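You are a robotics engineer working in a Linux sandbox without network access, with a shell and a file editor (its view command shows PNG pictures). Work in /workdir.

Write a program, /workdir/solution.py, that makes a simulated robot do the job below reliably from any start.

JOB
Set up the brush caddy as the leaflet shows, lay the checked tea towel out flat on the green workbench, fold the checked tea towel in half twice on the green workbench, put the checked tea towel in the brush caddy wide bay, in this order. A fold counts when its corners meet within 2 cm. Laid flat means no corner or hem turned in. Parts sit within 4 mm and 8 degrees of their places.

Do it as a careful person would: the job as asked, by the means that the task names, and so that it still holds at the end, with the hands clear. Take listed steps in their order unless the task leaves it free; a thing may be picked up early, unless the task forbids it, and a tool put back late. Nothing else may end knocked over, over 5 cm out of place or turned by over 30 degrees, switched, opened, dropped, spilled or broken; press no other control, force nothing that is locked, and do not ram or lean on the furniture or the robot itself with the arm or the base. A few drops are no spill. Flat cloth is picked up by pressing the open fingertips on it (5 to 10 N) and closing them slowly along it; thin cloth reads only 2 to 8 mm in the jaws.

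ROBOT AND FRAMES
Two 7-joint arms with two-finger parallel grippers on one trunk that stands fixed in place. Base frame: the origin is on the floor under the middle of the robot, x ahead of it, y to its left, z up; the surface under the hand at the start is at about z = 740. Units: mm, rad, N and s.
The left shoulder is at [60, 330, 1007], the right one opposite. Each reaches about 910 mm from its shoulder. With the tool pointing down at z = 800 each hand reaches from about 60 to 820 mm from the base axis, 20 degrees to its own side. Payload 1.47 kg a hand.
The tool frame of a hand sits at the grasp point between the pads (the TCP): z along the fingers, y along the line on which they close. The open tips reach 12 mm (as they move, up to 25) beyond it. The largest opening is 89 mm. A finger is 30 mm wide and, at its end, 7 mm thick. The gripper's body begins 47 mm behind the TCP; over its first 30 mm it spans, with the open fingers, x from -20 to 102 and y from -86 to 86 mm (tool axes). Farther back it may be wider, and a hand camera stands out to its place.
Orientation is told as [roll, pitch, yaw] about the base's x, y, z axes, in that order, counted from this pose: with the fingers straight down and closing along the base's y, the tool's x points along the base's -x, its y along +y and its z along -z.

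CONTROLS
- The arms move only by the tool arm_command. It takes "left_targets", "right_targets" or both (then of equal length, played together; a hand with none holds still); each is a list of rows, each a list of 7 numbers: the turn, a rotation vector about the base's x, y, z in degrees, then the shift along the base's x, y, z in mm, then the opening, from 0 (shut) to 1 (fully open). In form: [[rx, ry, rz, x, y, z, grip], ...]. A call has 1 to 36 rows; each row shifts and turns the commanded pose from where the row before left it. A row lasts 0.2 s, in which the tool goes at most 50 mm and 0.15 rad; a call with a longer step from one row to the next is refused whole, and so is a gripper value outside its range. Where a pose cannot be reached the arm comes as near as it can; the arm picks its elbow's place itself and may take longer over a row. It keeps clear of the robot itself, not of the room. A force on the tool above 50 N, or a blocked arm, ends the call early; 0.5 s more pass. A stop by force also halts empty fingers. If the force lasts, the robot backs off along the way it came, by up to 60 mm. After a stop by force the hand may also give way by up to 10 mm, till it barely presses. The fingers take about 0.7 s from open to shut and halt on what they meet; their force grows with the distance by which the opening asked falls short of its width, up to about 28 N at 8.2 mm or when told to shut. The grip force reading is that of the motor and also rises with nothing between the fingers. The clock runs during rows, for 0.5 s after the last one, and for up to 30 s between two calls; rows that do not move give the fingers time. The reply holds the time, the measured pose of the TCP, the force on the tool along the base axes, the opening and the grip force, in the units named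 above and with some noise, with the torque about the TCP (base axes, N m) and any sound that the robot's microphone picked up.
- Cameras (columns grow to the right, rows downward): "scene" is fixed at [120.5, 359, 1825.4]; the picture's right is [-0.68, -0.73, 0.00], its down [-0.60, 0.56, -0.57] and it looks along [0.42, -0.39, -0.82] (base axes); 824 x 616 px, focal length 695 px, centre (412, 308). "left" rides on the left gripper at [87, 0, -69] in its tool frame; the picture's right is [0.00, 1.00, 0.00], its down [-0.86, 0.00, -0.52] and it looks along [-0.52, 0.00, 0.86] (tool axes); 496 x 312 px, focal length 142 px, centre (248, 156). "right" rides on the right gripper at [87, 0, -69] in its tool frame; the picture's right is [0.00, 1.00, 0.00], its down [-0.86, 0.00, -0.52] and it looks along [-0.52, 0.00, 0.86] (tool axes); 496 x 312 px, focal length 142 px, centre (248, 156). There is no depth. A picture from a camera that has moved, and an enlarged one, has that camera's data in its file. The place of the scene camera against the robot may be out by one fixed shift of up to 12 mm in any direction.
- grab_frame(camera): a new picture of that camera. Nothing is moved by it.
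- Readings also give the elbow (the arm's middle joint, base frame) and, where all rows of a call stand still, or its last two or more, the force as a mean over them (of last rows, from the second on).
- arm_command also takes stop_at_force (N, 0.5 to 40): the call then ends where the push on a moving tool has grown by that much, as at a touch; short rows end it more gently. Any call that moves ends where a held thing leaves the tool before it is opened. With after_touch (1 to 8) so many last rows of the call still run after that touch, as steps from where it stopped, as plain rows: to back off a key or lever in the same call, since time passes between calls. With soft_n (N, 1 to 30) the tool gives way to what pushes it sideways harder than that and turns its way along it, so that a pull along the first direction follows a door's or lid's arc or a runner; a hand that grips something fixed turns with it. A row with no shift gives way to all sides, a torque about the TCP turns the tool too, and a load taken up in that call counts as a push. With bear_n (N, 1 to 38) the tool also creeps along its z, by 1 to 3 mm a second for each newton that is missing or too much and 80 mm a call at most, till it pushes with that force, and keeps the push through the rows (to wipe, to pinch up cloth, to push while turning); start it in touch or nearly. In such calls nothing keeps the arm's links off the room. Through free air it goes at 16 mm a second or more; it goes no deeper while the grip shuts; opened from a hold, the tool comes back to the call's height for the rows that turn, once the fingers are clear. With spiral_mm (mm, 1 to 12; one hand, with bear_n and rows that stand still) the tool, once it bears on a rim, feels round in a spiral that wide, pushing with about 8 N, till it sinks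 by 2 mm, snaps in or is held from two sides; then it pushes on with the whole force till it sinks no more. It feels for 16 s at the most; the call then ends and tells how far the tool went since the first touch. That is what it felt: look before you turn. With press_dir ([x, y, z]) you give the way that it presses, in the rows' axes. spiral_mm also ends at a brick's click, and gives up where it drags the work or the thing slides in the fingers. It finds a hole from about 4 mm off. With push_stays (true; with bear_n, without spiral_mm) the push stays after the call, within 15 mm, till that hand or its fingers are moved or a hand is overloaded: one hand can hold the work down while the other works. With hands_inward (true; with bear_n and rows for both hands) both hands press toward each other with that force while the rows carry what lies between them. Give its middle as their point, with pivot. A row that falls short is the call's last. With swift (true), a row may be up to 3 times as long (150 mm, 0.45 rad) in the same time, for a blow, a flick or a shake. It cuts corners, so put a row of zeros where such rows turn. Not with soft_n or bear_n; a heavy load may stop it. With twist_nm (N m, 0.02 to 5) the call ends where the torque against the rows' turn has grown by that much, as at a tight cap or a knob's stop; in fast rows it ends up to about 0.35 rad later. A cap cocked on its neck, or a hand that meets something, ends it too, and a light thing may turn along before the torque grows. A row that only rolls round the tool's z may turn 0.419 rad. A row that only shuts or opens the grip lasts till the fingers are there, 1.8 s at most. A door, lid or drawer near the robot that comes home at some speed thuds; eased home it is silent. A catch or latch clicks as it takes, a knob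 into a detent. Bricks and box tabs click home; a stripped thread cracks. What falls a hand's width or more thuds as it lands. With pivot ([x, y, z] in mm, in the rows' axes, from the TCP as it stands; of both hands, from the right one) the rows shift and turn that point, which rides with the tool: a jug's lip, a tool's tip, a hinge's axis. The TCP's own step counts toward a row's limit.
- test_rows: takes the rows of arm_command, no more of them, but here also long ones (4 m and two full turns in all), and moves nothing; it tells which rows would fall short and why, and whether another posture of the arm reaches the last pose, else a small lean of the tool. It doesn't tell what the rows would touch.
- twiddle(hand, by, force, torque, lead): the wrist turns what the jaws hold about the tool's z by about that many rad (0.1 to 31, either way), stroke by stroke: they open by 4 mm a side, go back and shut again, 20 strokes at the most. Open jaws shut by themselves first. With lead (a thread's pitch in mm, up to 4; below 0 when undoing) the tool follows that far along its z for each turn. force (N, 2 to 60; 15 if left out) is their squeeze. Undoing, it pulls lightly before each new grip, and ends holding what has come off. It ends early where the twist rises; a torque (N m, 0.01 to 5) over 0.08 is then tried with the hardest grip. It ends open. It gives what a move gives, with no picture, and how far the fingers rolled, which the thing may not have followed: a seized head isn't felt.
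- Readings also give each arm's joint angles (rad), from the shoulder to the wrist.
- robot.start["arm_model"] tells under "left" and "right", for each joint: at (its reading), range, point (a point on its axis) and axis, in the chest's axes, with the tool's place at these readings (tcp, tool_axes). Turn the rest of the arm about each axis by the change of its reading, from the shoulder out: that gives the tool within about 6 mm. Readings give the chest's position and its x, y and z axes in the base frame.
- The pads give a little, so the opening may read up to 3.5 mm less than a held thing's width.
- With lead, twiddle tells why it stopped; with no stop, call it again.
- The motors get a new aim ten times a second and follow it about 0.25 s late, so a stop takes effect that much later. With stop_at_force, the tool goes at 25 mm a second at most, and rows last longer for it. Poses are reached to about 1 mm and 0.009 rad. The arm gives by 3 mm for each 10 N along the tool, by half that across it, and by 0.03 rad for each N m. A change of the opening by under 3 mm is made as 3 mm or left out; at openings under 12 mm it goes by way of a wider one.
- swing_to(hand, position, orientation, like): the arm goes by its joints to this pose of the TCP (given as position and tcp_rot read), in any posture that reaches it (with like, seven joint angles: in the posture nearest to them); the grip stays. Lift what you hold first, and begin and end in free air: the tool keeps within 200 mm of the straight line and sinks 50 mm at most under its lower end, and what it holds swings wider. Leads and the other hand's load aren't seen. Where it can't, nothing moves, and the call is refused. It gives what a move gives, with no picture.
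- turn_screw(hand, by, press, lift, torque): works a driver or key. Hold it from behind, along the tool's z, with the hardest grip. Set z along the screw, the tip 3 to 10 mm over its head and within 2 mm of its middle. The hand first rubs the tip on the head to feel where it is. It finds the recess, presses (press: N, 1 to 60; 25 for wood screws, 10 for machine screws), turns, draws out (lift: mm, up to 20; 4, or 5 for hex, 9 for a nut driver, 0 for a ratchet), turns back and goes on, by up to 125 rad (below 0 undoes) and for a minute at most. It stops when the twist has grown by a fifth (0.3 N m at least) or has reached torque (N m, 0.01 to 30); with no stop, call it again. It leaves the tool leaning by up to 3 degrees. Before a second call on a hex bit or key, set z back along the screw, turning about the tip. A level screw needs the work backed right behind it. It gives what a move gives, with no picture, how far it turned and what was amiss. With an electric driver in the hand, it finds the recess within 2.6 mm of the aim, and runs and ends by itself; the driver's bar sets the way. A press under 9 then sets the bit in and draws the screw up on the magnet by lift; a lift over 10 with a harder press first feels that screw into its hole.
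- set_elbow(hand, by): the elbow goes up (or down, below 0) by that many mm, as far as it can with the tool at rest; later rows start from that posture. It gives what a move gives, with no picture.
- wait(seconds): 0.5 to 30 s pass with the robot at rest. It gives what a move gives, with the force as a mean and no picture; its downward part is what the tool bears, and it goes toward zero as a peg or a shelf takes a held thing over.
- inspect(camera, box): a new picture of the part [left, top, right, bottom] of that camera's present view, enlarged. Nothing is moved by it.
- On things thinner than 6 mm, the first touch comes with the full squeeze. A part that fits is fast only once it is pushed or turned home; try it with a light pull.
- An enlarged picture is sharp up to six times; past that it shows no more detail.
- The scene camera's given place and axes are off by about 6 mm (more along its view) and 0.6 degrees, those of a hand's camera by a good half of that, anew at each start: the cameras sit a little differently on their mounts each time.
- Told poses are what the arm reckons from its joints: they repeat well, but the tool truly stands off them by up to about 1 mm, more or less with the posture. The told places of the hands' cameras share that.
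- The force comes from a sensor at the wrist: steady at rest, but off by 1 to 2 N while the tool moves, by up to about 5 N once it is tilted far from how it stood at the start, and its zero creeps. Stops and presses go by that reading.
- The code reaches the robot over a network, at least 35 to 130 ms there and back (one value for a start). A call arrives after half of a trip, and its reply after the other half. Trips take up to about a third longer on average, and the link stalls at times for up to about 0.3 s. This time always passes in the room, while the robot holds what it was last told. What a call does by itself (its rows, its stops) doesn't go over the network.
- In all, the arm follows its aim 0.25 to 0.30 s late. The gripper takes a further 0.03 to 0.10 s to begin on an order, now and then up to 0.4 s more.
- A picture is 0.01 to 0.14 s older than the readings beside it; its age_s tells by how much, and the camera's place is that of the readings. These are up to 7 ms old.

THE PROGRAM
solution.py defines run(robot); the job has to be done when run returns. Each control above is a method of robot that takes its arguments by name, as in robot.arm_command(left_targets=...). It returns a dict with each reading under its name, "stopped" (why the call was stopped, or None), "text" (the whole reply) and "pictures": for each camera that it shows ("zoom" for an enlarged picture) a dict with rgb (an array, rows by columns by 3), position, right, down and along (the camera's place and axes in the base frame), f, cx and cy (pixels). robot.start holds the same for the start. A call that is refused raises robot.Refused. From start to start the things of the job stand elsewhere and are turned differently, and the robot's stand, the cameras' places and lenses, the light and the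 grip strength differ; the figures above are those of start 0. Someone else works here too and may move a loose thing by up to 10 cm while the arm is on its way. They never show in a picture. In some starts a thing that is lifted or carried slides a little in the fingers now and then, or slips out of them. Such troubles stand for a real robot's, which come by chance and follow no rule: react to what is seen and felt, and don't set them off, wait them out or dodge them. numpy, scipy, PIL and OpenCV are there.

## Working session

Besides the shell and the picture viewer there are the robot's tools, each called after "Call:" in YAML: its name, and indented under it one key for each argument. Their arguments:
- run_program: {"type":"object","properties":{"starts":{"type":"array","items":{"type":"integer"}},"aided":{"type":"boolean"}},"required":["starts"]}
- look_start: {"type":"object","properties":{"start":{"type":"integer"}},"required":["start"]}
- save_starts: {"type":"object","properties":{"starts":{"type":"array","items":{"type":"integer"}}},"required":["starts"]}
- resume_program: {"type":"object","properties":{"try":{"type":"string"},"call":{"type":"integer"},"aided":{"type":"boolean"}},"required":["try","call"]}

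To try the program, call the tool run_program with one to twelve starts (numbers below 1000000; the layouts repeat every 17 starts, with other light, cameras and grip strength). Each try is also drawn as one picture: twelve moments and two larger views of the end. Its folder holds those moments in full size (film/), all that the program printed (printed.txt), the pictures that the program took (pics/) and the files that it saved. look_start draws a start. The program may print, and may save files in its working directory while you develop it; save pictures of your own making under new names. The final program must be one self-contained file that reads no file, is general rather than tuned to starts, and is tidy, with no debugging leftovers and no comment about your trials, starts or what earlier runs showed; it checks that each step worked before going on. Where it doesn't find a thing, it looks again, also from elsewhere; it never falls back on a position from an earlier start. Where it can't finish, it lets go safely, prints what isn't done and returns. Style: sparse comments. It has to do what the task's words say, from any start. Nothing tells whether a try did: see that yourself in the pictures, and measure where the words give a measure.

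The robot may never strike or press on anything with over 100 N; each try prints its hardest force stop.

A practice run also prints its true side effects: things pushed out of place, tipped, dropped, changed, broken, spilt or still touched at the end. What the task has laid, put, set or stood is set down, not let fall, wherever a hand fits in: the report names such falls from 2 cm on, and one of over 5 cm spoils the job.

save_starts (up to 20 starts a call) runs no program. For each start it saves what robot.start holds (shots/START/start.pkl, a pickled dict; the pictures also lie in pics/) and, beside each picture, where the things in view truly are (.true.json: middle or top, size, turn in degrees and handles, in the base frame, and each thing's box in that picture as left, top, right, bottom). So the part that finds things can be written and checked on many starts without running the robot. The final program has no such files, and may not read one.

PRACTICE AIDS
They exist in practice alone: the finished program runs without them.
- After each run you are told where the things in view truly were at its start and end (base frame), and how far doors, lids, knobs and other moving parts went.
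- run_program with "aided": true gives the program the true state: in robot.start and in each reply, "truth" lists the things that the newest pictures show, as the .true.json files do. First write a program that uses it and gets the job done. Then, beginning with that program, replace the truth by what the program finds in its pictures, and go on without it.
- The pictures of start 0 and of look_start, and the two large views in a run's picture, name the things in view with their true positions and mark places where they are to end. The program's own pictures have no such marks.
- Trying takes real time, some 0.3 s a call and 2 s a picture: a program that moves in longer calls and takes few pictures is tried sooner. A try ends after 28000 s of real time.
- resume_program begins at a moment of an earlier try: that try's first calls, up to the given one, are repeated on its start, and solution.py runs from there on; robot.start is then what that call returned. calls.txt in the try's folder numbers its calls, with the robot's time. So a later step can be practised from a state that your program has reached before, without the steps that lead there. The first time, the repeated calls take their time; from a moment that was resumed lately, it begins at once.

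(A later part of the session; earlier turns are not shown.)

```bash
cd /workdir; ls; wc -l src/*.py; mkdir -p tmp/src_v8 && cp src/*.py tmp/src_v8/; cat src/70_towel.py
```

```text
build.py
cl.sh
devlib.py
exp
hist.py
last.sh
lastn.sh
mock.py
mock2.py
montage.py
pics
r.sh
rows.py
runs
seats.py
seq.py
shots
solution.py
src
start0
t_kin.py
tmp
tops.py
tops.sh
    74 src/00_head.py
    71 src/01_dev.py
   143 src/05_view.py
    62 src/10_kin.py
   237 src/20_motion.py
    98 src/30_seen.py
   304 src/35_things.py
    71 src/40_vantage.py
   130 src/45_scene.py
   134 src/50_grasp.py
   306 src/55_assembly.py
    74 src/57_room.py
   201 src/60_towel_seen.py
   234 src/70_towel.py
   179 src/75_spread.py
    76 src/80_fold.py
  2394 total
# ---------------------------------------------------------------- handling cloth

LOW = BENCH + 26
DOWN = [0, 0, -1]


def standing(hand, xy, R):
    """The pose, leant as far as the reach needs, in which the lowest edge of the shut fingertips is on the bench at xy."""
    pose = None, R
    for _ in range(3):
        edge = sum(half * axis * np.clip(-8 * axis[2], -1, 1) for half, axis in ((15, pose[1][:, 0]), (7, pose[1][:, 1])))
        pose = hand.tip_pose(at(xy, BENCH - 3) - edge, R, 50)
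    if not hand.reaches(*pose):
        raise Failed("the towel is out of reach")
    return pose


def facing(hand, xy, yaw):
    """Of the two yaws that close along the same line, the one that is farther from the wrist's stop."""
    return yaw + 180 * (abs(wrap(yaw - hand.bearing(xy))) < 90)


class Handling:
    """Moves for cloth in the free part of the bench, between the caddy and the right wall."""

    def __init__(self, scene):
        self.scene, self.rig, self.left, self.right = scene, scene.rig, scene.rig.left, scene.rig.right
        self.wall, self.back = scene.left_edge - 1190, scene.front + 400
        if scene.leaflet:
            edge = scene.leaflet.point(grid(0, np.linspace(-210, 210, 22), 0))
            self.back = np.min(edge[(edge[:, 1] < Room.SIDE) & (edge[:, 1] > -620), 0], initial=scene.front + 600)
        # Where the near left corner of the open towel belongs.
        self.home = np.array([max(scene.front + 25, np.clip(self.back - 360, 262, 285)), Room.SIDE - 55])
        log("SITE", self.home, self.back)  # DEV

    def view(self, xy, height, side):
        hand, scene = self.right, self.scene
        self.rise(hand, 150)
        hand.grip = FULL_OPENING
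        eye = at(xy, BENCH + height)
        hand.travel(*hand.leaning(*eye_at(eye, tool(180, -13)), eye))
        plan = Plan(panorama(hand), (scene.front - 10, self.wall + 15), (self.home[0] + 440, side), BENCH + 2)
        cloth = Cloth(plan, (plan.xy[..., 0] > scene.front + 2) & ~np.any([t.covers(plan.xy, 3) for t in scene.furniture()], 0))
        note_cloth(cloth)  # DEV
        return cloth

    def look(self, offset=(150, -200), height=450):
        """The towel from above; where it does not show, from other places."""
        for shift, side in (((0, 0), 10), ((90, -120), 10), ((60, 130), 260)):
            cloth = self.view(self.home + offset + shift, height, Room.SIDE + side)
            if cloth.found:
                return cloth
            self.let_go()
            height = 450
        raise Failed("the towel is not to be seen")

    def rise(self, hand, height):
        if hand.p[2] < BENCH + height - 5:
            hand.move(hand.leaning(at(hand.p, BENCH + height), hand.R, hand.p))

    def stance(self, hand, places, yaws, opening):
        """An orientation with the fingertips level with each other, in which the hand can work at the places."""
        blocks, points = self.scene.obstacles(), gripper(opening)
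        for pitch in sorted(range(-45, 46, 3), key=abs):
            for yaw in yaws:
                R = tool(hand.allows(places[0], yaw), pitch)
                if all(clearance(at(xy, LOW) + points @ R.T, blocks) > 5 and hand.reaches(at(xy, LOW - 8), R)
                       and hand.reaches(at(xy, LOW + 40), R) for xy in places):
                    return R
        raise Failed("the towel is out of reach")

    def hover(self, hand, xy, R, opening):
        self.rise(hand, 125)
        hand.grip = opening
        above = hand.leaning(at(xy, LOW + 100), R, at(xy, LOW + 100))
        carry(hand, above, self.scene.obstacles())
        if hand is self.right and not -0.1 < hand.q[2] < 0.8:
            hand.swing(*above, 0.4)

    def touch(self, hand, xy, R, height=12):
        if hand.move((at(xy, LOW + height), R)) or norm(hand.p[:2] - xy) > 8:
            raise Failed("the hand did not get to the towel")
        hand.shift([0, 0, -height - 22], stop_at_force=2.5)

    def gather(self, hand, force):
        hand.play([hand.row()] * 2 + hand.grip_rows(0, int(hand.grip / 7.2)) + [hand.row()], bear_n=force, press_dir=DOWN)
        log("PINCH", hand.side, hand.tip, hand.yaw, np.degrees(norm(split_pose(hand.R)[0])), hand.opening, hand.read("grip_force"))  # DEV
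        hand.shift(10 * UP)

    def pinch(self, hand, xy, yaw, inward, opening=36, force=5, height=12):
        """Gathers a ridge between the fingertips; a narrow, light pinch takes the top layer alone."""
        R = self.stance(hand, [xy, xy + 15 * inward], [yaw], opening)
        self.hover(hand, xy, R, opening)
        xy = xy + inward * min(np.degrees(norm(split_pose(R)[0])), 7)
        for n in range(3):
            self.touch(hand, xy + 4 * n * inward, R, height)
            self.gather(hand, force + 1.5 * n)
            if hand.opening > 1.4:
                return
            hand.set_grip(opening + 10 * n + 10)
        raise Failed("the fingers missed the towel")

    def pinch_corner(self, hand, corner, height=12):
        """Pinches a ridge that runs out to the tip."""
        xy = corner.tip + 24 * corner.inward
        self.pinch(hand, xy, facing(hand, xy, heading(corner.inward)), corner.inward, height=height)

    def pinch_hem(self, hand, tip, along, across):
        """Pinches a ridge that runs along the hem that leads from a corner to the other hand."""
        self.pinch(hand, tip + 24 * along + 22 * across, heading(along) + 180 * (hand is self.left), along, 38)

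    def pinch_layers(self, hand, xy, R, least):
        """Raises a ridge in all layers, then eases off before closing on it, so that its two sides stay equal."""
        p, R = standing(hand, xy, R)
        self.hover(hand, p[:2], R, 43)
        for opening in (43, 47, 51):
            hand.grip = opening
            self.touch(hand, p[:2], R, 20)
            hand.play([hand.row()] * 2 + hand.grip_rows(opening - 27, 5) + [hand.row()], bear_n=9, press_dir=DOWN)
            hand.play([hand.row(5 * UP)] + hand.grip_rows(0, 2) + [hand.row()] * 2)
            log("PINCH", hand.side, hand.tip, hand.yaw, np.degrees(norm(split_pose(hand.R)[0])), hand.opening, hand.read("grip_force"))  # DEV
            if hand.opening > least:
                return
            hand.shift(-8 * UP, stop_at_force=2.5)
            hand.play([hand.row()] + hand.grip_rows(opening, 6) + [hand.row()], bear_n=9, press_dir=DOWN)
            hand.shift(30 * UP)
        raise Failed("the fingers do not get the layers")

    def release(self, *hands, smooth=False):
        """Sets the pinches down; the opening fingers may smooth them out."""
        for hand in hands if smooth else ():
            hand.shift([0, 0, LOW - 8 - hand.p[2]], speed=20, stop_at_force=2.5)
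            hand.play([hand.row()] + hand.grip_rows(36, 4) + [hand.row()], bear_n=3, press_dir=DOWN)
        self.rig.play({h: h.grip_rows(36, 1 if smooth else 3) + self.withdrawal(h) for h in hands})

    def withdrawal(self, hand):
        top = hand.p + 50 * (UP - hand.R[:, 2])
        return hand.rows(hand.p + 10 * (UP - hand.R[:, 2]), hand.leaning(top, hand.R, top))

    def park_left(self):
        hand = self.left
        if hand.p[1] < 0:
            hand.move(hand.leaning(at(hand.p, max(hand.p[2], BENCH + 250)), hand.R, hand.p))
            hand.travel(*hand.pose([400, 40, BENCH + 320], 110))

    def shake(self, *hands):
        self.rig.play({h: [h.row([0, 0, 110]), h.row([0, 0, -110])] * 3 + [h.row()] * 3 for h in hands}, swift=True)
        self.check_hold(*hands)

    def check_hold(self, *hands):
        if any(hand.opening < 0.5 for hand in hands):
            raise Failed("the towel slipped out")

    def pair(self, grips, span, ahead, height, back=0.0, aside=-18):
        """Places for the fingertips of both hands, counted from home; back swings the fingers toward the robot."""
        x, y = self.home + [ahead, aside]
        return [(np.array([x, y - offset, BENCH + height]), turn([0, 1, 0], back) @ R) for offset, R in zip((0, span), grips)]

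    def lift(self, stop, height=110):
        left, right = self.left, self.right
        apart = unit(at(right.p - left.p, 0))
        self.rig.together([(h.tip + height * UP + s * 0.07 * height * apart, h.R) for h, s in ((left, 1), (right, -1))], stop)
        self.check_hold(left, right)

    def stretch(self, grips, most):
        """Draws what both hands hold taut along y, with room to shake it; returns the span."""
        left, right = self.left, self.right
        by = np.array([0, norm(left.tip - right.tip) - most, 0])
        self.rig.play({left: left.rows(left.tip_pose(left.tip, grips[0], 125)),
                       right: right.rows((right.p, right.tip_pose(right.tip + 0.8 * by, grips[1], 125)[1]))})
        if not right.shift(by, speed=20, stop_at_force=3):
            raise Failed("the towel slipped out")
        right.shift([0, 8, 0])
        log("SPAN", norm(left.tip - right.tip))  # DEV
        return norm(left.tip - right.tip)

    def draw_on(self, grips, span, height, stops, aside=-18):
        """Lets the hanging cloth down before the bench and draws it on over the edge, which combs it out."""
        edge = self.scene.front - 25 - self.home[0]
        down = [self.pair(grips, span, *stop, aside) for stop in ((edge + 60, height, 30), (edge, height, 42), (edge, 60, 42))]
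        try:
            self.rig.together(*down, speed=30)
        except Failed:
            self.right.swing(self.right.p, self.right.R, -0.4)
            self.rig.together(*down[1:], speed=30)
        self.rig.together(*[self.pair(grips, span, *stop, aside) for stop in ((edge + 70, stops[0][1] + 12, 20), *stops)], speed=25)
        self.check_hold(self.left, self.right)

    def rub(self, tracks, height=25):
        """Presses shut fingertips on the cloth and takes it along tracks, each a list of (place, orientation)."""
        rows = {}
        for hand, track in tracks.items():
            poses = [standing(hand, xy, R) for xy, R in track]
            tips = [p + TIP * R[:, 2] - at(xy, 0) for (p, R), (xy, _) in zip(poses, track)]
            poses = [(p + at(R @ track[0][1].T @ tips[0] - tip, 0), leant) for (p, leant), tip, (_, R) in zip(poses, tips, track)]
            self.hover(hand, poses[0][0][:2], poses[0][1], 0)
            self.touch(hand, poses[0][0][:2], poses[0][1], height)
            log("RUB", hand.side, [int(np.degrees(norm(split_pose(R)[0]))) for _, R in poses])  # DEV
            steps = [(b[0] - a[0], np.degrees(rotvec(b[1] @ a[1].T))) for a, b in zip(poses, poses[1:])]
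            rows[hand] = [hand.row()] + [hand.row(shift, spin * min(1, 8 / (norm(spin) + 1e-9))) for shift, spin in steps] + [hand.row()]
        self.rig.play(rows, bear_n=4, press_dir=DOWN)
        self.rig.play({hand: self.withdrawal(hand) for hand in tracks})
        self.park_left()

    def turn_round(self, cloth, angle, goal):
        """Turns the cloth by up to about a quarter, with two fingertips, and brings its middle to the goal."""
        inside, tracks = ndimage.distance_transform_edt(cloth.mask), {}
        first = max(107 - angle / 2 - np.array([0, 9, 18, 27]),
                    key=lambda a: min(25, *cloth.plan.sample(inside, cloth.centre + np.outer([110, -110], direction(a)))))
        for hand, radius, yaw in ((self.left, 110, 28), (self.right, -110, 118)):
            tracks[hand] = [(cloth.centre + s * (goal - cloth.centre) + radius * direction(first + s * angle),
                             tool(first + s * angle + yaw)) for s in np.linspace(0, 1, 23)]
        self.rub(tracks)

    def let_go(self):
        """Sets down whatever is held, on the bench."""
        holding = [hand for hand in (self.left, self.right) if hand.grip == 0 and hand.opening > 0.5]
        for hand in (self.left, self.right):
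            if hand not in holding:
                hand.set_grip(36)
                self.rise(hand, 150)
        if self.left not in holding:
            self.park_left()
        elif self.right not in holding:
            self.right.travel(*self.right.pose(at(self.home + [100, -400], BENCH + 300), 225))
        if holding:
            middle = np.mean([hand.tip for hand in holding], 0)
            place = self.home + [170, -150 if self.right in holding else -40]
            for shift in (at(place, middle[2]) - middle, (BENCH + 25 - middle[2]) * UP):
                self.rig.play({hand: hand.rows(hand.tip_pose(hand.tip + shift, hand.R), speed=30) for hand in holding})
            self.release(*holding)
        self.park_left()
```

```bash
cd /workdir; cat src/75_spread.py; cat src/80_fold.py
```

```text
# ---------------------------------------------------------------- laying the towel flat

class Spreading(Handling):
    def in_left_reach(self, xy):
        return norm(xy - self.left.chain.shoulder[:2]) < 790

    def draw_out(self, ends):
        """Draws the ends of the heap apart; if the left hand cannot do its part, the right one brings it nearer."""
        length = norm(ends[0].tip - ends[1].tip)
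        hands = (self.left, self.right) if self.in_left_reach(ends[0].tip) and length > 170 else (self.right,)
        tracks = {}
        for hand, end, aside, inward in zip(hands, ends, (0, min(length + 110, 380)), (-90, 90)):
            start, goal = end.tip + 12 * end.inward, self.home + [110, -5 - aside]
            yaw, swing = facing(hand, start, heading(end.inward)), np.clip(wrap(inward - heading(end.inward)), -45, 45)
            tracks[hand] = [(start + s * (goal - start), tool(yaw + s * swing)) for s in np.linspace(0, 1, 16)]
        self.rub(tracks, 35)
        return len(hands) == 2

    def hang(self, grips, most):
        span = min(norm(self.left.tip - self.right.tip), most - 60)
        self.lift(self.pair(grips, span, 110, 325))
        span = self.stretch(grips, most)
        self.shake(self.left, self.right)
        spy(self, "hung")  # DEV
        return span

    def pull_open(self, cloth):
        """Lifts the towel by one layer of its near right corner, shakes it out and lays it down lengthwise."""
        hand, (tip, inward) = self.right, cloth.point(direction(225))
        self.pinch_corner(hand, Corner(tip, [inward] * 2, 0), 25)
        poses = [hand.tip_pose(at(self.home + [110, -aside], BENCH + height), tool(90))
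                 for aside, height in ((110, 150), (110, 420), (30, 390), (330, 60), (350, 15))]
        hand.move(hand.leaning(hand.p + 80 * UP, hand.R, hand.p), *poses[:2], speed=30)
        self.shake(hand)
        hand.move(*poses[2:], speed=30)
        self.release(hand)

    def lay(self, span):
        """Lays down the towel that hangs from one hem."""
        far = min(305, self.back - 50 - self.home[0])
        self.draw_on((tool(90), tool(90)), span, 325, ((far, 45, 5), (far - 10, 22, 5), (far - 28, 9, 5)))
        self.release(self.right, self.left, smooth=True)
        self.park_left()

    def unfurl(self, ends):
        """Hangs the towel from two ends; from a diagonal it is laid down as a triangle and taken by a third corner."""
        left, right = self.left, self.right
        self.pinch_corner(right, ends[1], 25)
        if ends[0].score > -0.3:
            self.pinch_hem(left, ends[0].tip, *sorted(ends[0].hems, key=lambda hem: -hem[0]))
        else:
            self.pinch_corner(left, ends[0], 25)
        grips = tool(120), tool(90)
        span = self.hang(grips, 430)
        if span > 310:
            far = min(300, self.back - 45 - self.home[0])
            self.rig.together(*[self.pair(grips, span - 6, *stop)
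                                for stop in ((far, 230), (far - 105, 165), (far - 255, 42), (far - 280, 12))])
            self.release(right)
            head = left.tip[:2]
            cloth = self.look((170, -260), 340)
            tip, inward = cloth.point(unit(perp(cloth.farthest_from(head) - head)))
            if not 190 < norm(tip - head) < 320:
                raise Failed("no corner came free")
            near = [c for c in cloth.corners if c.score > -0.4 and norm(c.tip - tip) < 70 and c.inward @ inward > 0.8]
            corner = max(near, key=lambda c: norm(c.tip - head),
                         default=Corner(tip, [direction(heading(inward) + a) for a in (45, -45)], 0))
            self.pinch_hem(right, corner.tip, *sorted(corner.hems, key=lambda hem: -hem[1]))
            mark("open")  # DEV
            span = self.hang((tool(90), tool(90)), 340)
        self.lay(span)

    def rehang(self, right, left):
        """Hangs the towel from the corners of its far hem and lays it down anew."""
        self.pinch_hem(self.right, right.tip, *right.hems)
        self.pinch_hem(self.left, left.tip, *left.hems[::-1])
        self.lay(self.hang((tool(90), tool(90)), 340))

    def stroke(self, hand, corner, tip, inward):
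        """Where a hand begins and ends when it drags a corner to a new tip and direction."""
        start, end = corner.tip + 34 * corner.inward, tip + 34 * inward
        yaws = sorted((heading(corner.inward) + side for side in (-90, 90)), key=lambda yaw: abs(wrap(yaw - hand.bearing(start) + 180)))
        R = self.stance(hand, [start, end, end - 24 * inward], yaws, 48)
        goal = turn(UP, np.clip(wrap(heading(inward) - heading(corner.inward)), -40, 40)) @ R
        return start, R, end, goal if hand.reaches(at(end - 24 * inward, LOW), goal) else R, inward

    def smooth(self, strokes):
        """Drags corners to their places and strokes them out: one finger holds the cloth while the other opens."""
        for hand, (start, R, *_) in strokes.items():
            self.hover(hand, start, R, 0)
            self.touch(hand, start, R, 25)
        n = max(len(hand.path((at(end, hand.p[2]), R), speed=10, spin=5)) for hand, (_, _, end, R, _) in strokes.items())
        rows = {}
        for hand, (_, _, end, R, inward) in strokes.items():
            rows[hand] = [hand.row()] + [hand.row(at(end - hand.p[:2], 0) / n, np.degrees(rotvec(R @ hand.R.T)) / n)] * n
            outward = -at(unit(R[:2, 1]), 0) * np.sign(R[:2, 1] @ inward)
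            for hand.grip in np.linspace(0, 48, 7)[1:]:
                rows[hand].append(hand.row(4 * outward))
            rows[hand] += [hand.row()] * 2
        self.rig.play(rows, bear_n=4, press_dir=DOWN)
        self.rig.play({hand: self.withdrawal(hand) for hand in strokes})
        self.park_left()

    def smooth_hem(self, cloth, far):
        """Draws the far or the near hem out to the towel's full size."""
        corners, (ahead, aside) = cloth.four(), cloth.axes
        ends, others, out = (corners[::3], corners[1:3], ahead) if far else (corners[1:3], corners[::3], -ahead)
        depth = max(np.mean([c.tip @ out for c in others]) + LENGTH, *(c.tip @ out for c in ends)) + 4
        if far:
            depth += max(self.home[0] - 10 - np.mean([c.tip[0] for c in others]), 0)
        middle, jobs = np.mean([c.tip @ aside for c in corners]), []
        for corner, side in zip(ends, (aside, -aside)):
            goal = depth * out + max(middle * (side @ aside) + WIDTH / 2 + 7, corner.tip @ side) * side
            goal[0] = np.clip(goal[0], min(corner.tip[0], max(self.scene.front + 10, 240)),
                              max(corner.tip[0], min(self.back - 35, self.home[0] + 325)))
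            jobs.append((corner, goal, -unit(side + out)))
            log("SMOOTH", far, corner.tip, goal, corner.score)  # DEV
        try:
            strokes = [{self.right: self.stroke(self.right, *jobs[1]), self.left: self.stroke(self.left, *jobs[0])}]
        except Failed:
            strokes = [{self.right: self.stroke(self.right, *job)} for job in jobs]
        for stroke in strokes:
            self.smooth(stroke)

    def improve(self, cloth, done):
        """Takes the next step toward a flat towel and returns its name."""
        last, flaws = done[-1], cloth.flaws()
        smoothed = sum(1 for _ in itertools.takewhile(lambda step: step in ("far", "near"), done[::-1]))
        if last == "fold" or done[-3:] == ["failed"] * 3:
            mark("pull")  # DEV
            self.pull_open(cloth)
            return "draw"
        if last in ("unfurl", "rehang", "far", "near") and cloth.share > (0.75, 0.8, 0.94, 0.96, np.inf)[smoothed]:
            if smoothed < 2 or flaws.max() < 3.5:
                far = smoothed == 0 or (smoothed > 1 and flaws[::3].sum() > flaws[1:3].sum())
                mark("far" if far else "near")  # DEV
                self.smooth_hem(cloth, far)
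                return "far" if far else "near"
        stuck = cloth.share < 0.75 and [step for step in done if step != "turn"][-2:] == ["rehang"] * 2
        ahead = 0.5 if last == "turn" else -0.1 if "rehang" in done[-5:] else 0.1
        hem = cloth.cleanest_hem(ahead) if cloth.share > 0.55 and not stuck else None
        if hem and done[-3:] != ["turn"] * 3:
            angle = wrap(90 - heading(hem[1].tip - hem[0].tip))
            log("HEM", hem[0].tip, hem[0].score, hem[1].tip, hem[1].score, angle)  # DEV
            if abs(angle) < 30 and self.in_left_reach(hem[1].tip) and last != "failed":
                mark("rehang")  # DEV
                self.rehang(*hem)
                return "rehang"
            mark("turn")  # DEV
            self.turn_round(cloth, np.clip(angle, -100, 100), np.minimum(self.home + [140, -150], 425))
            return "turn"
        ends = cloth.ends()
        log("ENDS", *[v for c in ends for v in (c.tip, c.score)])  # DEV
        if last != "draw" or not self.in_left_reach(ends[0].tip):
            mark("draw")  # DEV
            return "draw" if self.draw_out(ends) else "fetch"
        mark("tri")  # DEV
        self.unfurl(ends)
        return "unfurl"

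    def spread(self, state):
        """Returns the towel as seen lying flat; state is "heap" or "fold"."""
        done = [state]
        for _ in range(50):
            cloth = self.look()
            log("FOUR", cloth.share, cloth.flaws(), done[-1])  # DEV
            if cloth.share >= 0.975 and cloth.flaws().max() < 1 + 0.1 * done.count("rehang"):
                return cloth
            if self.rig.reply["clock"] > TRUTH.get("until", 1e9): break  # DEV
            try:
                done.append(self.improve(cloth, done))
            except Failed as trouble:
                log("TROUBLE", trouble)  # DEV
                print(f"Looking again: {trouble}.")
                done.append("failed")
                self.let_go()
        raise Failed("the towel does not lie flat")


# ---------------------------------------------------------------- folding and stowing

class Towel(Spreading):
    def fold_across(self, cloth):
        """Lifts the towel by the middles of its side hems and draws both halves onto the bench together."""
        corners = np.array([corner.tip for corner in cloth.four()])
        left, right = corners[:2].mean(0), corners[2:].mean(0)
        across, grips = unit(right - left), (tool(90), tool(270))
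        for hand, middle, inward in ((self.right, right, -across), (self.left, left, across)):
            xy = middle + 16 * inward
            self.pinch_layers(hand, xy, self.stance(hand, [xy, xy + 15 * inward], [heading(-inward)], 43), 1.5)
        self.lift(self.pair(grips, norm(right - left) - 60, 130, 182))
        span = self.stretch(grips, 340)
        spy(self, "halves")  # DEV
        self.draw_on(grips, span, 182, ((140, 18, 5), (152, 9, 5)))
        self.release(self.right, self.left)
        self.park_left()

    def fold_again(self, cloth):
        """The same with the strip, which lies along x."""
        corners = cloth.quad()
        left, right = corners[:2].mean(0), corners[2:].mean(0)
        aside, pitches = unit(left - right), (-30, 10)
        self.pinch_layers(self.right, right + 16 * aside, tool(heading(aside), pitches[1]), 2.9)
        self.pinch_layers(self.left, left - 16 * aside, tool(heading(aside), pitches[0]), 1.5)
        grips, span = [tool(90, pitch) for pitch in pitches], norm(self.left.tip - self.right.tip)
        self.lift(self.pair(grips, span, 130, 165, aside=-105), 60)
        spy(self, "quarters")  # DEV
        self.draw_on(grips, span, 165, ((136, 18, 18), (148, 9, 18)), -105)
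        self.release(self.right, self.left)
        self.park_left()

    def push_aside(self, cloth, y):
        """Drags the folded towel to the right of y."""
        by = y - cloth.outline[:, 1].max()
        if by < 0:
            self.rub({self.right: [(cloth.centre + [0, s * by - 35], tool(180)) for s in np.linspace(0, 1, 16)]})

    def scoop(self, edge, inward, yaw, depth=70):
        """Gathers all layers from an edge: the outer finger sweeps in while the inner one stands on the cloth."""
        hand, opening = self.right, depth + 6
        xy, R = edge + inward * (opening / 2 - 6), turn(at(perp(inward), 0), -3) @ tool(yaw)
        self.hover(hand, xy, R, opening)
        self.touch(hand, xy, R, 20)
        rows = [hand.row()] * 2
        for hand.grip in np.linspace(opening, 14, 13)[1:]:
            rows.append(hand.row(at(inward, 0) * (opening - 14) / 24))
        hand.play(rows + hand.grip_rows(0) + [hand.row()] * 2, bear_n=12, press_dir=DOWN)
        log("SCOOP", hand.opening, hand.p)  # DEV

    def stow(self, cloth):
        """Carries the folded towel by its far edge and draws it into the wide bay, over the near rim."""
        hand, caddy = self.right, self.scene.caddy
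        corners, side = cloth.quad(), np.sign(direction(caddy.yaw)[1])
        inward = unit(perp(corners[0] - corners[3]))
        self.scoop((corners[0] + corners[3]) / 2, inward, heading(inward) - 90 * side)
        bay, away, R = caddy.point([Caddy.BAY, 0, 0])[:2], direction(caddy.yaw - 90 * side), tool(caddy.yaw)

        def over(ahead, height):
            return hand.tip_pose(at(bay + ahead * away, BENCH + height), R)

        hand.move(at(hand.p, BENCH + 200), hand.leaning(at(hand.p, BENCH + 330), hand.R, hand.p), speed=25)
        self.check_hold(hand)
        hand.move(over(-115, 305), over(-115, 130), speed=20)
        self.rig.wait(1.0)
        self.check_hold(hand)
        spy(self, "over bay")  # DEV
        hand.move(over(-115, 100), over(-85, 78), over(-40, 55), over(5, 32), over(18, Caddy.FLOOR + 14), speed=15)
        hand.shift([0, 0, -25], stop_at_force=2.5)
        rows = [hand.row()]
        for hand.grip in np.linspace(14, 60, 7)[1:]:
            rows.append(hand.row(at(away, 0) * 3.8))
        hand.play(rows + [hand.row()], bear_n=4, press_dir=DOWN)
        hand.move(hand.p + 30 * UP, hand.p + 220 * UP, speed=30)
```

```bash
cd /workdir; cat src/60_towel_seen.py; cat src/57_room.py
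```

```text
# ---------------------------------------------------------------- seeing the towel

WIDTH, LENGTH = 300.0, 312.0


class Plan:
    """Pictures laid out on a level plane at 1 mm a pixel; rows run along -x and columns along -y."""

    def __init__(self, views, low, high, z):
        self.origin = np.array(high, float)
        rows, cols = np.ceil(self.origin - low).astype(int)
        self.xy = self.origin - np.stack(np.mgrid[:rows, :cols], -1)
        points = np.concatenate([self.xy, np.full((rows, cols, 1), z)], -1)
        total, weight = np.zeros((rows, cols, 3), np.float32), np.zeros((rows, cols), np.float32)
        for view in views:
            uv = view.project(points).astype(np.float32)
            border = np.minimum(uv, np.float32([view.width - 1, view.height - 1]) - uv).min(-1)
            w = np.clip(border / 10, 0, 1)
            total += w[..., None] * cv2.remap(view.rgb, uv[..., 0], uv[..., 1], cv2.INTER_LINEAR)
            weight += w
        self.seen = weight > 0.05
        self.rgb = total / np.maximum(weight, 1e-3)[..., None]

    def sample(self, image, xy):
        index = self.origin - np.asarray(xy, float)
        return ndimage.map_coordinates(image, [index[..., 0], index[..., 1]], order=1, mode="nearest")


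def disc(radius):
    return cv2.getStructuringElement(cv2.MORPH_ELLIPSE, (2 * radius + 1,) * 2)


def fit_line(points):
    centre = points.mean(0)
    _, s, vt = np.linalg.svd(points - centre, full_matrices=False)
    along = vt[0] * np.sign(vt[0] @ (points[-1] - points[0]))
    return centre, along, s[1] / np.sqrt(len(points))


def crossing(p, u, q, v):
    return p + u * np.linalg.solve(np.array([u, -v]).T, q - p)[0]


class Corner:
    def __init__(self, tip, hems, score):
        self.tip, self.hems, self.score = tip, hems, score
        self.inward = unit(hems[0] + hems[1])


class Cloth:
    """The towel as seen from above: its outline and the corners that lie free."""

    def __init__(self, plan, allowed):
        self.plan = plan
        green, self.blue = chroma(cv2.GaussianBlur(plan.rgb, (0, 0), 0.8))
        allowed = allowed & plan.seen
        bench = allowed & (green > 0.6 * np.percentile(green[allowed], 70))
        level, cast = np.median(green[bench]), np.median(self.blue[bench])
        self.grey = np.log(cv2.GaussianBlur(plan.rgb[..., 0], (0, 0), 0.8) + 6)
        checks = self.blue - ndimage.median_filter(self.blue[::4, ::4], 9).repeat(4, 0).repeat(4, 1)[
            :green.shape[0], :green.shape[1]] > 0.22
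        mask = allowed & (green < 0.42 * level) & (self.blue > cast - 0.75)
        mask = cv2.morphologyEx(np.uint8(mask), cv2.MORPH_OPEN, disc(2))
        labels, n = ndimage.label(cv2.morphologyEx(mask, cv2.MORPH_CLOSE, disc(2)))
        votes = np.bincount(labels[checks & (ndimage.binary_erosion(mask, iterations=3))], minlength=n + 1)
        votes[0] = 0
        self.found = votes.max() > 150
        if not self.found:
            return
        self.mask = ndimage.binary_fill_holes(labels == votes.argmax())
        self.share = self.mask.sum() / WIDTH / LENGTH
        self.centre = plan.xy[self.mask].mean(0)
        self.outline = self.trace()
        self.corners = self.find_corners()

    def trace(self):
        """The outline, anticlockwise, a point each millimetre."""
        contour = max(cv2.findContours(np.uint8(self.mask), cv2.RETR_EXTERNAL, cv2.CHAIN_APPROX_NONE)[0], key=len)
        points = ndimage.gaussian_filter1d(self.plan.origin - contour[:, 0, ::-1], 1.5, axis=0, mode="wrap")
        if cv2.contourArea(np.float32(points), True) < 0:
            points = points[::-1]
        points = np.vstack([points, points[:1]])
        run = np.r_[0, np.cumsum(np.linalg.norm(np.diff(points, axis=0), axis=1))]
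        steps = np.arange(0, run[-1], 1.0)
        return np.stack([np.interp(steps, run, points[:, 0]), np.interp(steps, run, points[:, 1])], 1)

    def weave(self, tip, hems, size=30):
        """How well the checks near a corner run along its two hems, from -1 to 1."""
        a, b = np.mgrid[3:size + 3, 3:size + 3]
        patch = self.plan.sample(self.grey, tip + a[..., None] * hems[0] + b[..., None] * hems[1])
        slope = np.gradient(patch, axis=0) + 1j * np.gradient(patch, axis=1)
        return float(np.real(slope ** 4 / (np.abs(slope) ** 2 + 1e-9)).sum() / (np.abs(slope) ** 2).sum())

    def find_corners(self):
        line, n = self.outline, len(self.outline)
        before, after = line - np.roll(line, 12, 0), np.roll(line, -12, 0) - line
        bend = np.degrees(np.arctan2(before[:, 0] * after[:, 1] - before[:, 1] * after[:, 0], (before * after).sum(1)))
        corners = []
        for i in np.flatnonzero((bend > 50) & (bend == ndimage.maximum_filter1d(bend, 25, mode="wrap"))):
            (p, u, e0), (q, v, e1) = (fit_line(line[(i + s * np.arange(4, 30)) % n]) for s in (1, -1))
            angle = np.degrees(np.arccos(u @ v))
            if not 45 < angle < 130:
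                continue
            tip = crossing(p, u, q, v)
            score = self.weave(tip, (u, v)) - abs(angle - 90) / 70 - 0.2 * (e0 + e1) - max(0, norm(tip - line[i]) - 3) / 12
            corners.append(Corner(tip if norm(tip - line[i]) < 6 else line[i], (u, v), score))
        return sorted(corners, key=lambda c: -c.score)

    def corner_near(self, xy, within):
        near = [c for c in self.corners if norm(c.tip - xy) < within]
        return max(near, key=lambda c: c.score - norm(c.tip - xy) / (2 * within)) if near else None

    def point(self, way):
        """The tip that lies farthest that way, and the direction from it into the cloth."""
        tip = self.outline[np.argmax(self.outline @ way)]
        corner = self.corner_near(tip, 12)
        if corner and corner.score > -0.4:
            return corner.tip, corner.inward
        return tip, unit(self.plan.xy[self.mask & (np.linalg.norm(self.plan.xy - tip, axis=-1) < 45)].mean(0) - tip)

    def ends(self):
        """Two ends that lie far apart, true corners if there are such; the left one first."""
        far = self.farthest_from(self.farthest_from(self.centre))
        ends = [c for c in self.corners if c.score > -0.6]
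        for way in np.outer([1, -1], unit(far - self.farthest_from(far))):
            tip, inward = self.point(way)
            ends.append(Corner(tip, [inward] * 2, -0.7))
        pair = max(((a, b) for a in ends for b in ends), key=lambda p: norm(p[0].tip - p[1].tip) + 40 * (p[0].score + p[1].score))
        return sorted(pair, key=lambda c: c.tip[0] / 3 - c.tip[1])

    def box(self):
        """The middle, the long direction (to the left), the length and the width of the rectangle round it."""
        centre, size, angle = cv2.minAreaRect(np.float32(self.outline))
        along = direction(angle + 90 * (size[1] > size[0]))
        return np.array(centre), along * np.sign(along[1]), max(size), min(size)

    def quad(self):
        """The four lines that fit the outline, as their crossings: far left, near left, near right, far right."""
        n = len(self.outline)
        ends = [np.argmax(self.outline @ direction(heading(self.box()[1]) % 90 // 45 * -90 + heading(self.box()[1]) % 90 + a))
                for a in (45, 135, 225, 315)]
        sides = []
        for a, b in zip(ends, np.roll(ends, -1)):
            length = max((b - a) % n, 10)
            sides.append(fit_line(self.outline[(a + np.arange(length // 10, length - length // 10)) % n])[:2])
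        return np.array([crossing(*sides[k - 1], *sides[k]) if abs(sides[k - 1][1] @ sides[k][1]) < 0.9 else self.outline[ends[k]]
                         for k in range(4)])

    @property
    def axes(self):
        """The directions of the weave: the one that is nearest to ahead, and the one to its left."""
        slope = (np.gradient(self.grey, axis=0) + 1j * np.gradient(self.grey, axis=1))[ndimage.binary_erosion(self.mask, iterations=4)]
        ahead = direction(np.degrees(np.angle((slope ** 4 / (np.abs(slope) ** 2 + 1e-9)).sum())) / 4)
        return ahead, perp(ahead)

    def four(self):
        """The likeliest corners of a towel that lies open: far left, near left, near right, far right."""
        corners = []
        for angle in heading(self.axes[0]) + np.array([45, 135, 225, 315]):
            way = direction(angle)
            tip, inward = self.point(way)
            near = [c for c in self.corners if c.score > -0.5 and (tip - c.tip) @ way < 35 and c.inward @ way < -0.5
                    and unit(c.tip - self.centre) @ way > 0.9]
            corners.append(near[0] if near else Corner(tip, [inward] * 2, -1.0))
        return corners

    def frame(self):
        """The corners of the rectangle round it that runs along the weave, in the same order."""
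        axes = np.array(self.axes)
        (near, right), (far, left) = np.percentile(self.outline @ axes.T, [1, 99], axis=0)
        return np.array([[far, left], [near, left], [near, right], [far, right]]) @ axes

    def bow(self, a, b):
        """How far the outline strays from the straight line, on its way anticlockwise from one corner to another."""
        n = len(self.outline)
        first, last = (np.argmin(np.linalg.norm(self.outline - corner.tip, axis=1)) for corner in (a, b))
        points = self.outline[(first + np.arange((last - first) % n + 1)) % n]
        return np.abs((points - a.tip) @ perp(unit(b.tip - a.tip))).max()

    def flaws(self):
        """How far each of the four corners, with its hems, is from lying flat; up to 1 is good."""
        corners = self.four()
        bows = [self.bow(corners[k - 1], corners[k]) / 7.5 for k in range(4)]
        return np.array([max(1 - 3 * (corner.score + 0.05), bows[k], bows[k - 3]) for k, corner in enumerate(corners)])

    def cleanest_hem(self, ahead):
        """The two corners of a hem that lies free, best one across from what is amiss; ahead favours the far one."""
        amiss, hems = unit(self.frame().mean(0) - self.centre), []
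        for a in self.corners:
            for b in self.corners:
                along = unit(b.tip - a.tip)
                if (min(a.score, b.score) > -0.35 and 255 < norm(b.tip - a.tip) < 335 and self.bow(a, b) < 35
                        and a.hems[0] @ along > 0.85 and b.hems[1] @ along < -0.85):
                    hems.append((a.score + b.score - self.bow(a, b) / 50 + 0.25 * perp(along) @ amiss + ahead * along[1], a, b))
        return max(hems, key=lambda hem: hem[0])[1:] if hems else None

    def farthest_from(self, xy):
        return self.outline[np.argmax(np.linalg.norm(self.outline - xy, axis=1))]



# ---------------------------------------------------------------- making room

class Room:
    """Slides the caddy and the board to the left, to make room for the towel, and back again."""
    SIDE = -190.0
    # Where each is gripped, the tool's yaw against its own and the width between the fingers.
    HOLDS = {"caddy": ((-153, 0, 14 + TIP), 90, 4), "board": ((-50, 14, 16 + TIP), 180, 34)}

    def __init__(self, scene):
        self.scene = scene
        self.moved = dict.fromkeys(self.HOLDS, 0.0)

    def find(self, name):
        scene = self.scene
        for _ in range(3):
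            thing, hand = getattr(scene, name), scene.use(scene.rig.right)
            if thing:
                look_down(hand, thing.point([0, 0, 0]), 330, hand.bearing(thing.xy) + 180)
                view = close_view(hand, thing.point(grid([-155, 155], [-80, 80], 20)), 20)
                seen, share = thing.fitted([view], 8.0, 2.0, 0.5)
                log("ROOM", name, share, seen.xy, seen.yaw, seen.xy - thing.xy)  # DEV
                if share > 0.28:
                    setattr(scene, name, seen)
                    return seen
            scene.survey()
        raise Failed(f"the {name} is not to be seen")

    def slide(self, name, thing, by):
        local, yaw, width = self.HOLDS[name]
        p = thing.point(local)
        poses = [(hand, tool(thing.yaw + yaw + flip)) for hand in self.scene.rig.hands.values() for flip in (0, 180)]
        others = np.array([b for other in self.scene.furniture() if other is not thing for b in other.blocks()]
                          + [block(self.scene.caddy.point([95, 0, 0]), (55, 95), BENCH + 155, self.scene.caddy.yaw)])
        poses = [(hand, R) for hand, R in poses if abs(wrap(split_pose(R)[1] - hand.bearing(p))) > 35
                 and all(hand.reaches(p + shift, R) for shift in ([0, by, 0], [0, by, 150], [0, 0, 150], [0, 0, 0]))]
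        if not poses:
            raise Failed(f"the {name} is out of reach")
        hand, R = max(poses, key=lambda pose: min(clearance(p + gripper(width + 20) @ pose[1].T, others), 30)
                      - abs(norm(p[:2] - pose[0].chain.shoulder[:2]) - 450) / 20)
        self.scene.use(hand).move(hand.leaning(at(hand.p, max(hand.p[2], CRUISE)), hand.R, hand.p), grip=width + 20)
        hand.travel(*hand.leaning(at(p, CRUISE), R, p))
        hand.move((p + 40 * UP, R))
        if not hand.move(p, stop_at_force=4):
            hand.set_grip(max(width - 9, 0))
            if width - 4 < hand.opening < width + 4:
                hand.shift([0, by, 0], speed=12)
                self.moved[name] += hand.p[1] - p[1]
                thing.xy = thing.xy + (hand.p - p)[:2]
            hand.set_grip(width + 20, 2)
        hand.move(hand.p + 50 * UP, hand.leaning(at(hand.p, CRUISE), R, hand.p))

    def arrange(self, wanted):
        for name in self.HOLDS:
            for _ in range(4):
                thing = self.find(name)
                by = wanted(name, thing)
                if abs(by) < 12:
                    break
                self.slide(name, thing, by)
            else:
                raise Failed(f"the {name} does not move")

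    def make(self):
        def wanted(name, thing):
            u, v, du, dv, _ = thing.SOLID[0]
            ys = thing.point(grid([-du, du], [-dv, dv], 0))[:, 1]
            return max(min(self.SIDE + 50 * (name == "caddy") - ys.min(), self.scene.left_edge - 8 - ys.max()), 0)

        self.arrange(wanted)

    def restore(self):
        self.arrange(lambda name, thing: -self.moved[name])
```

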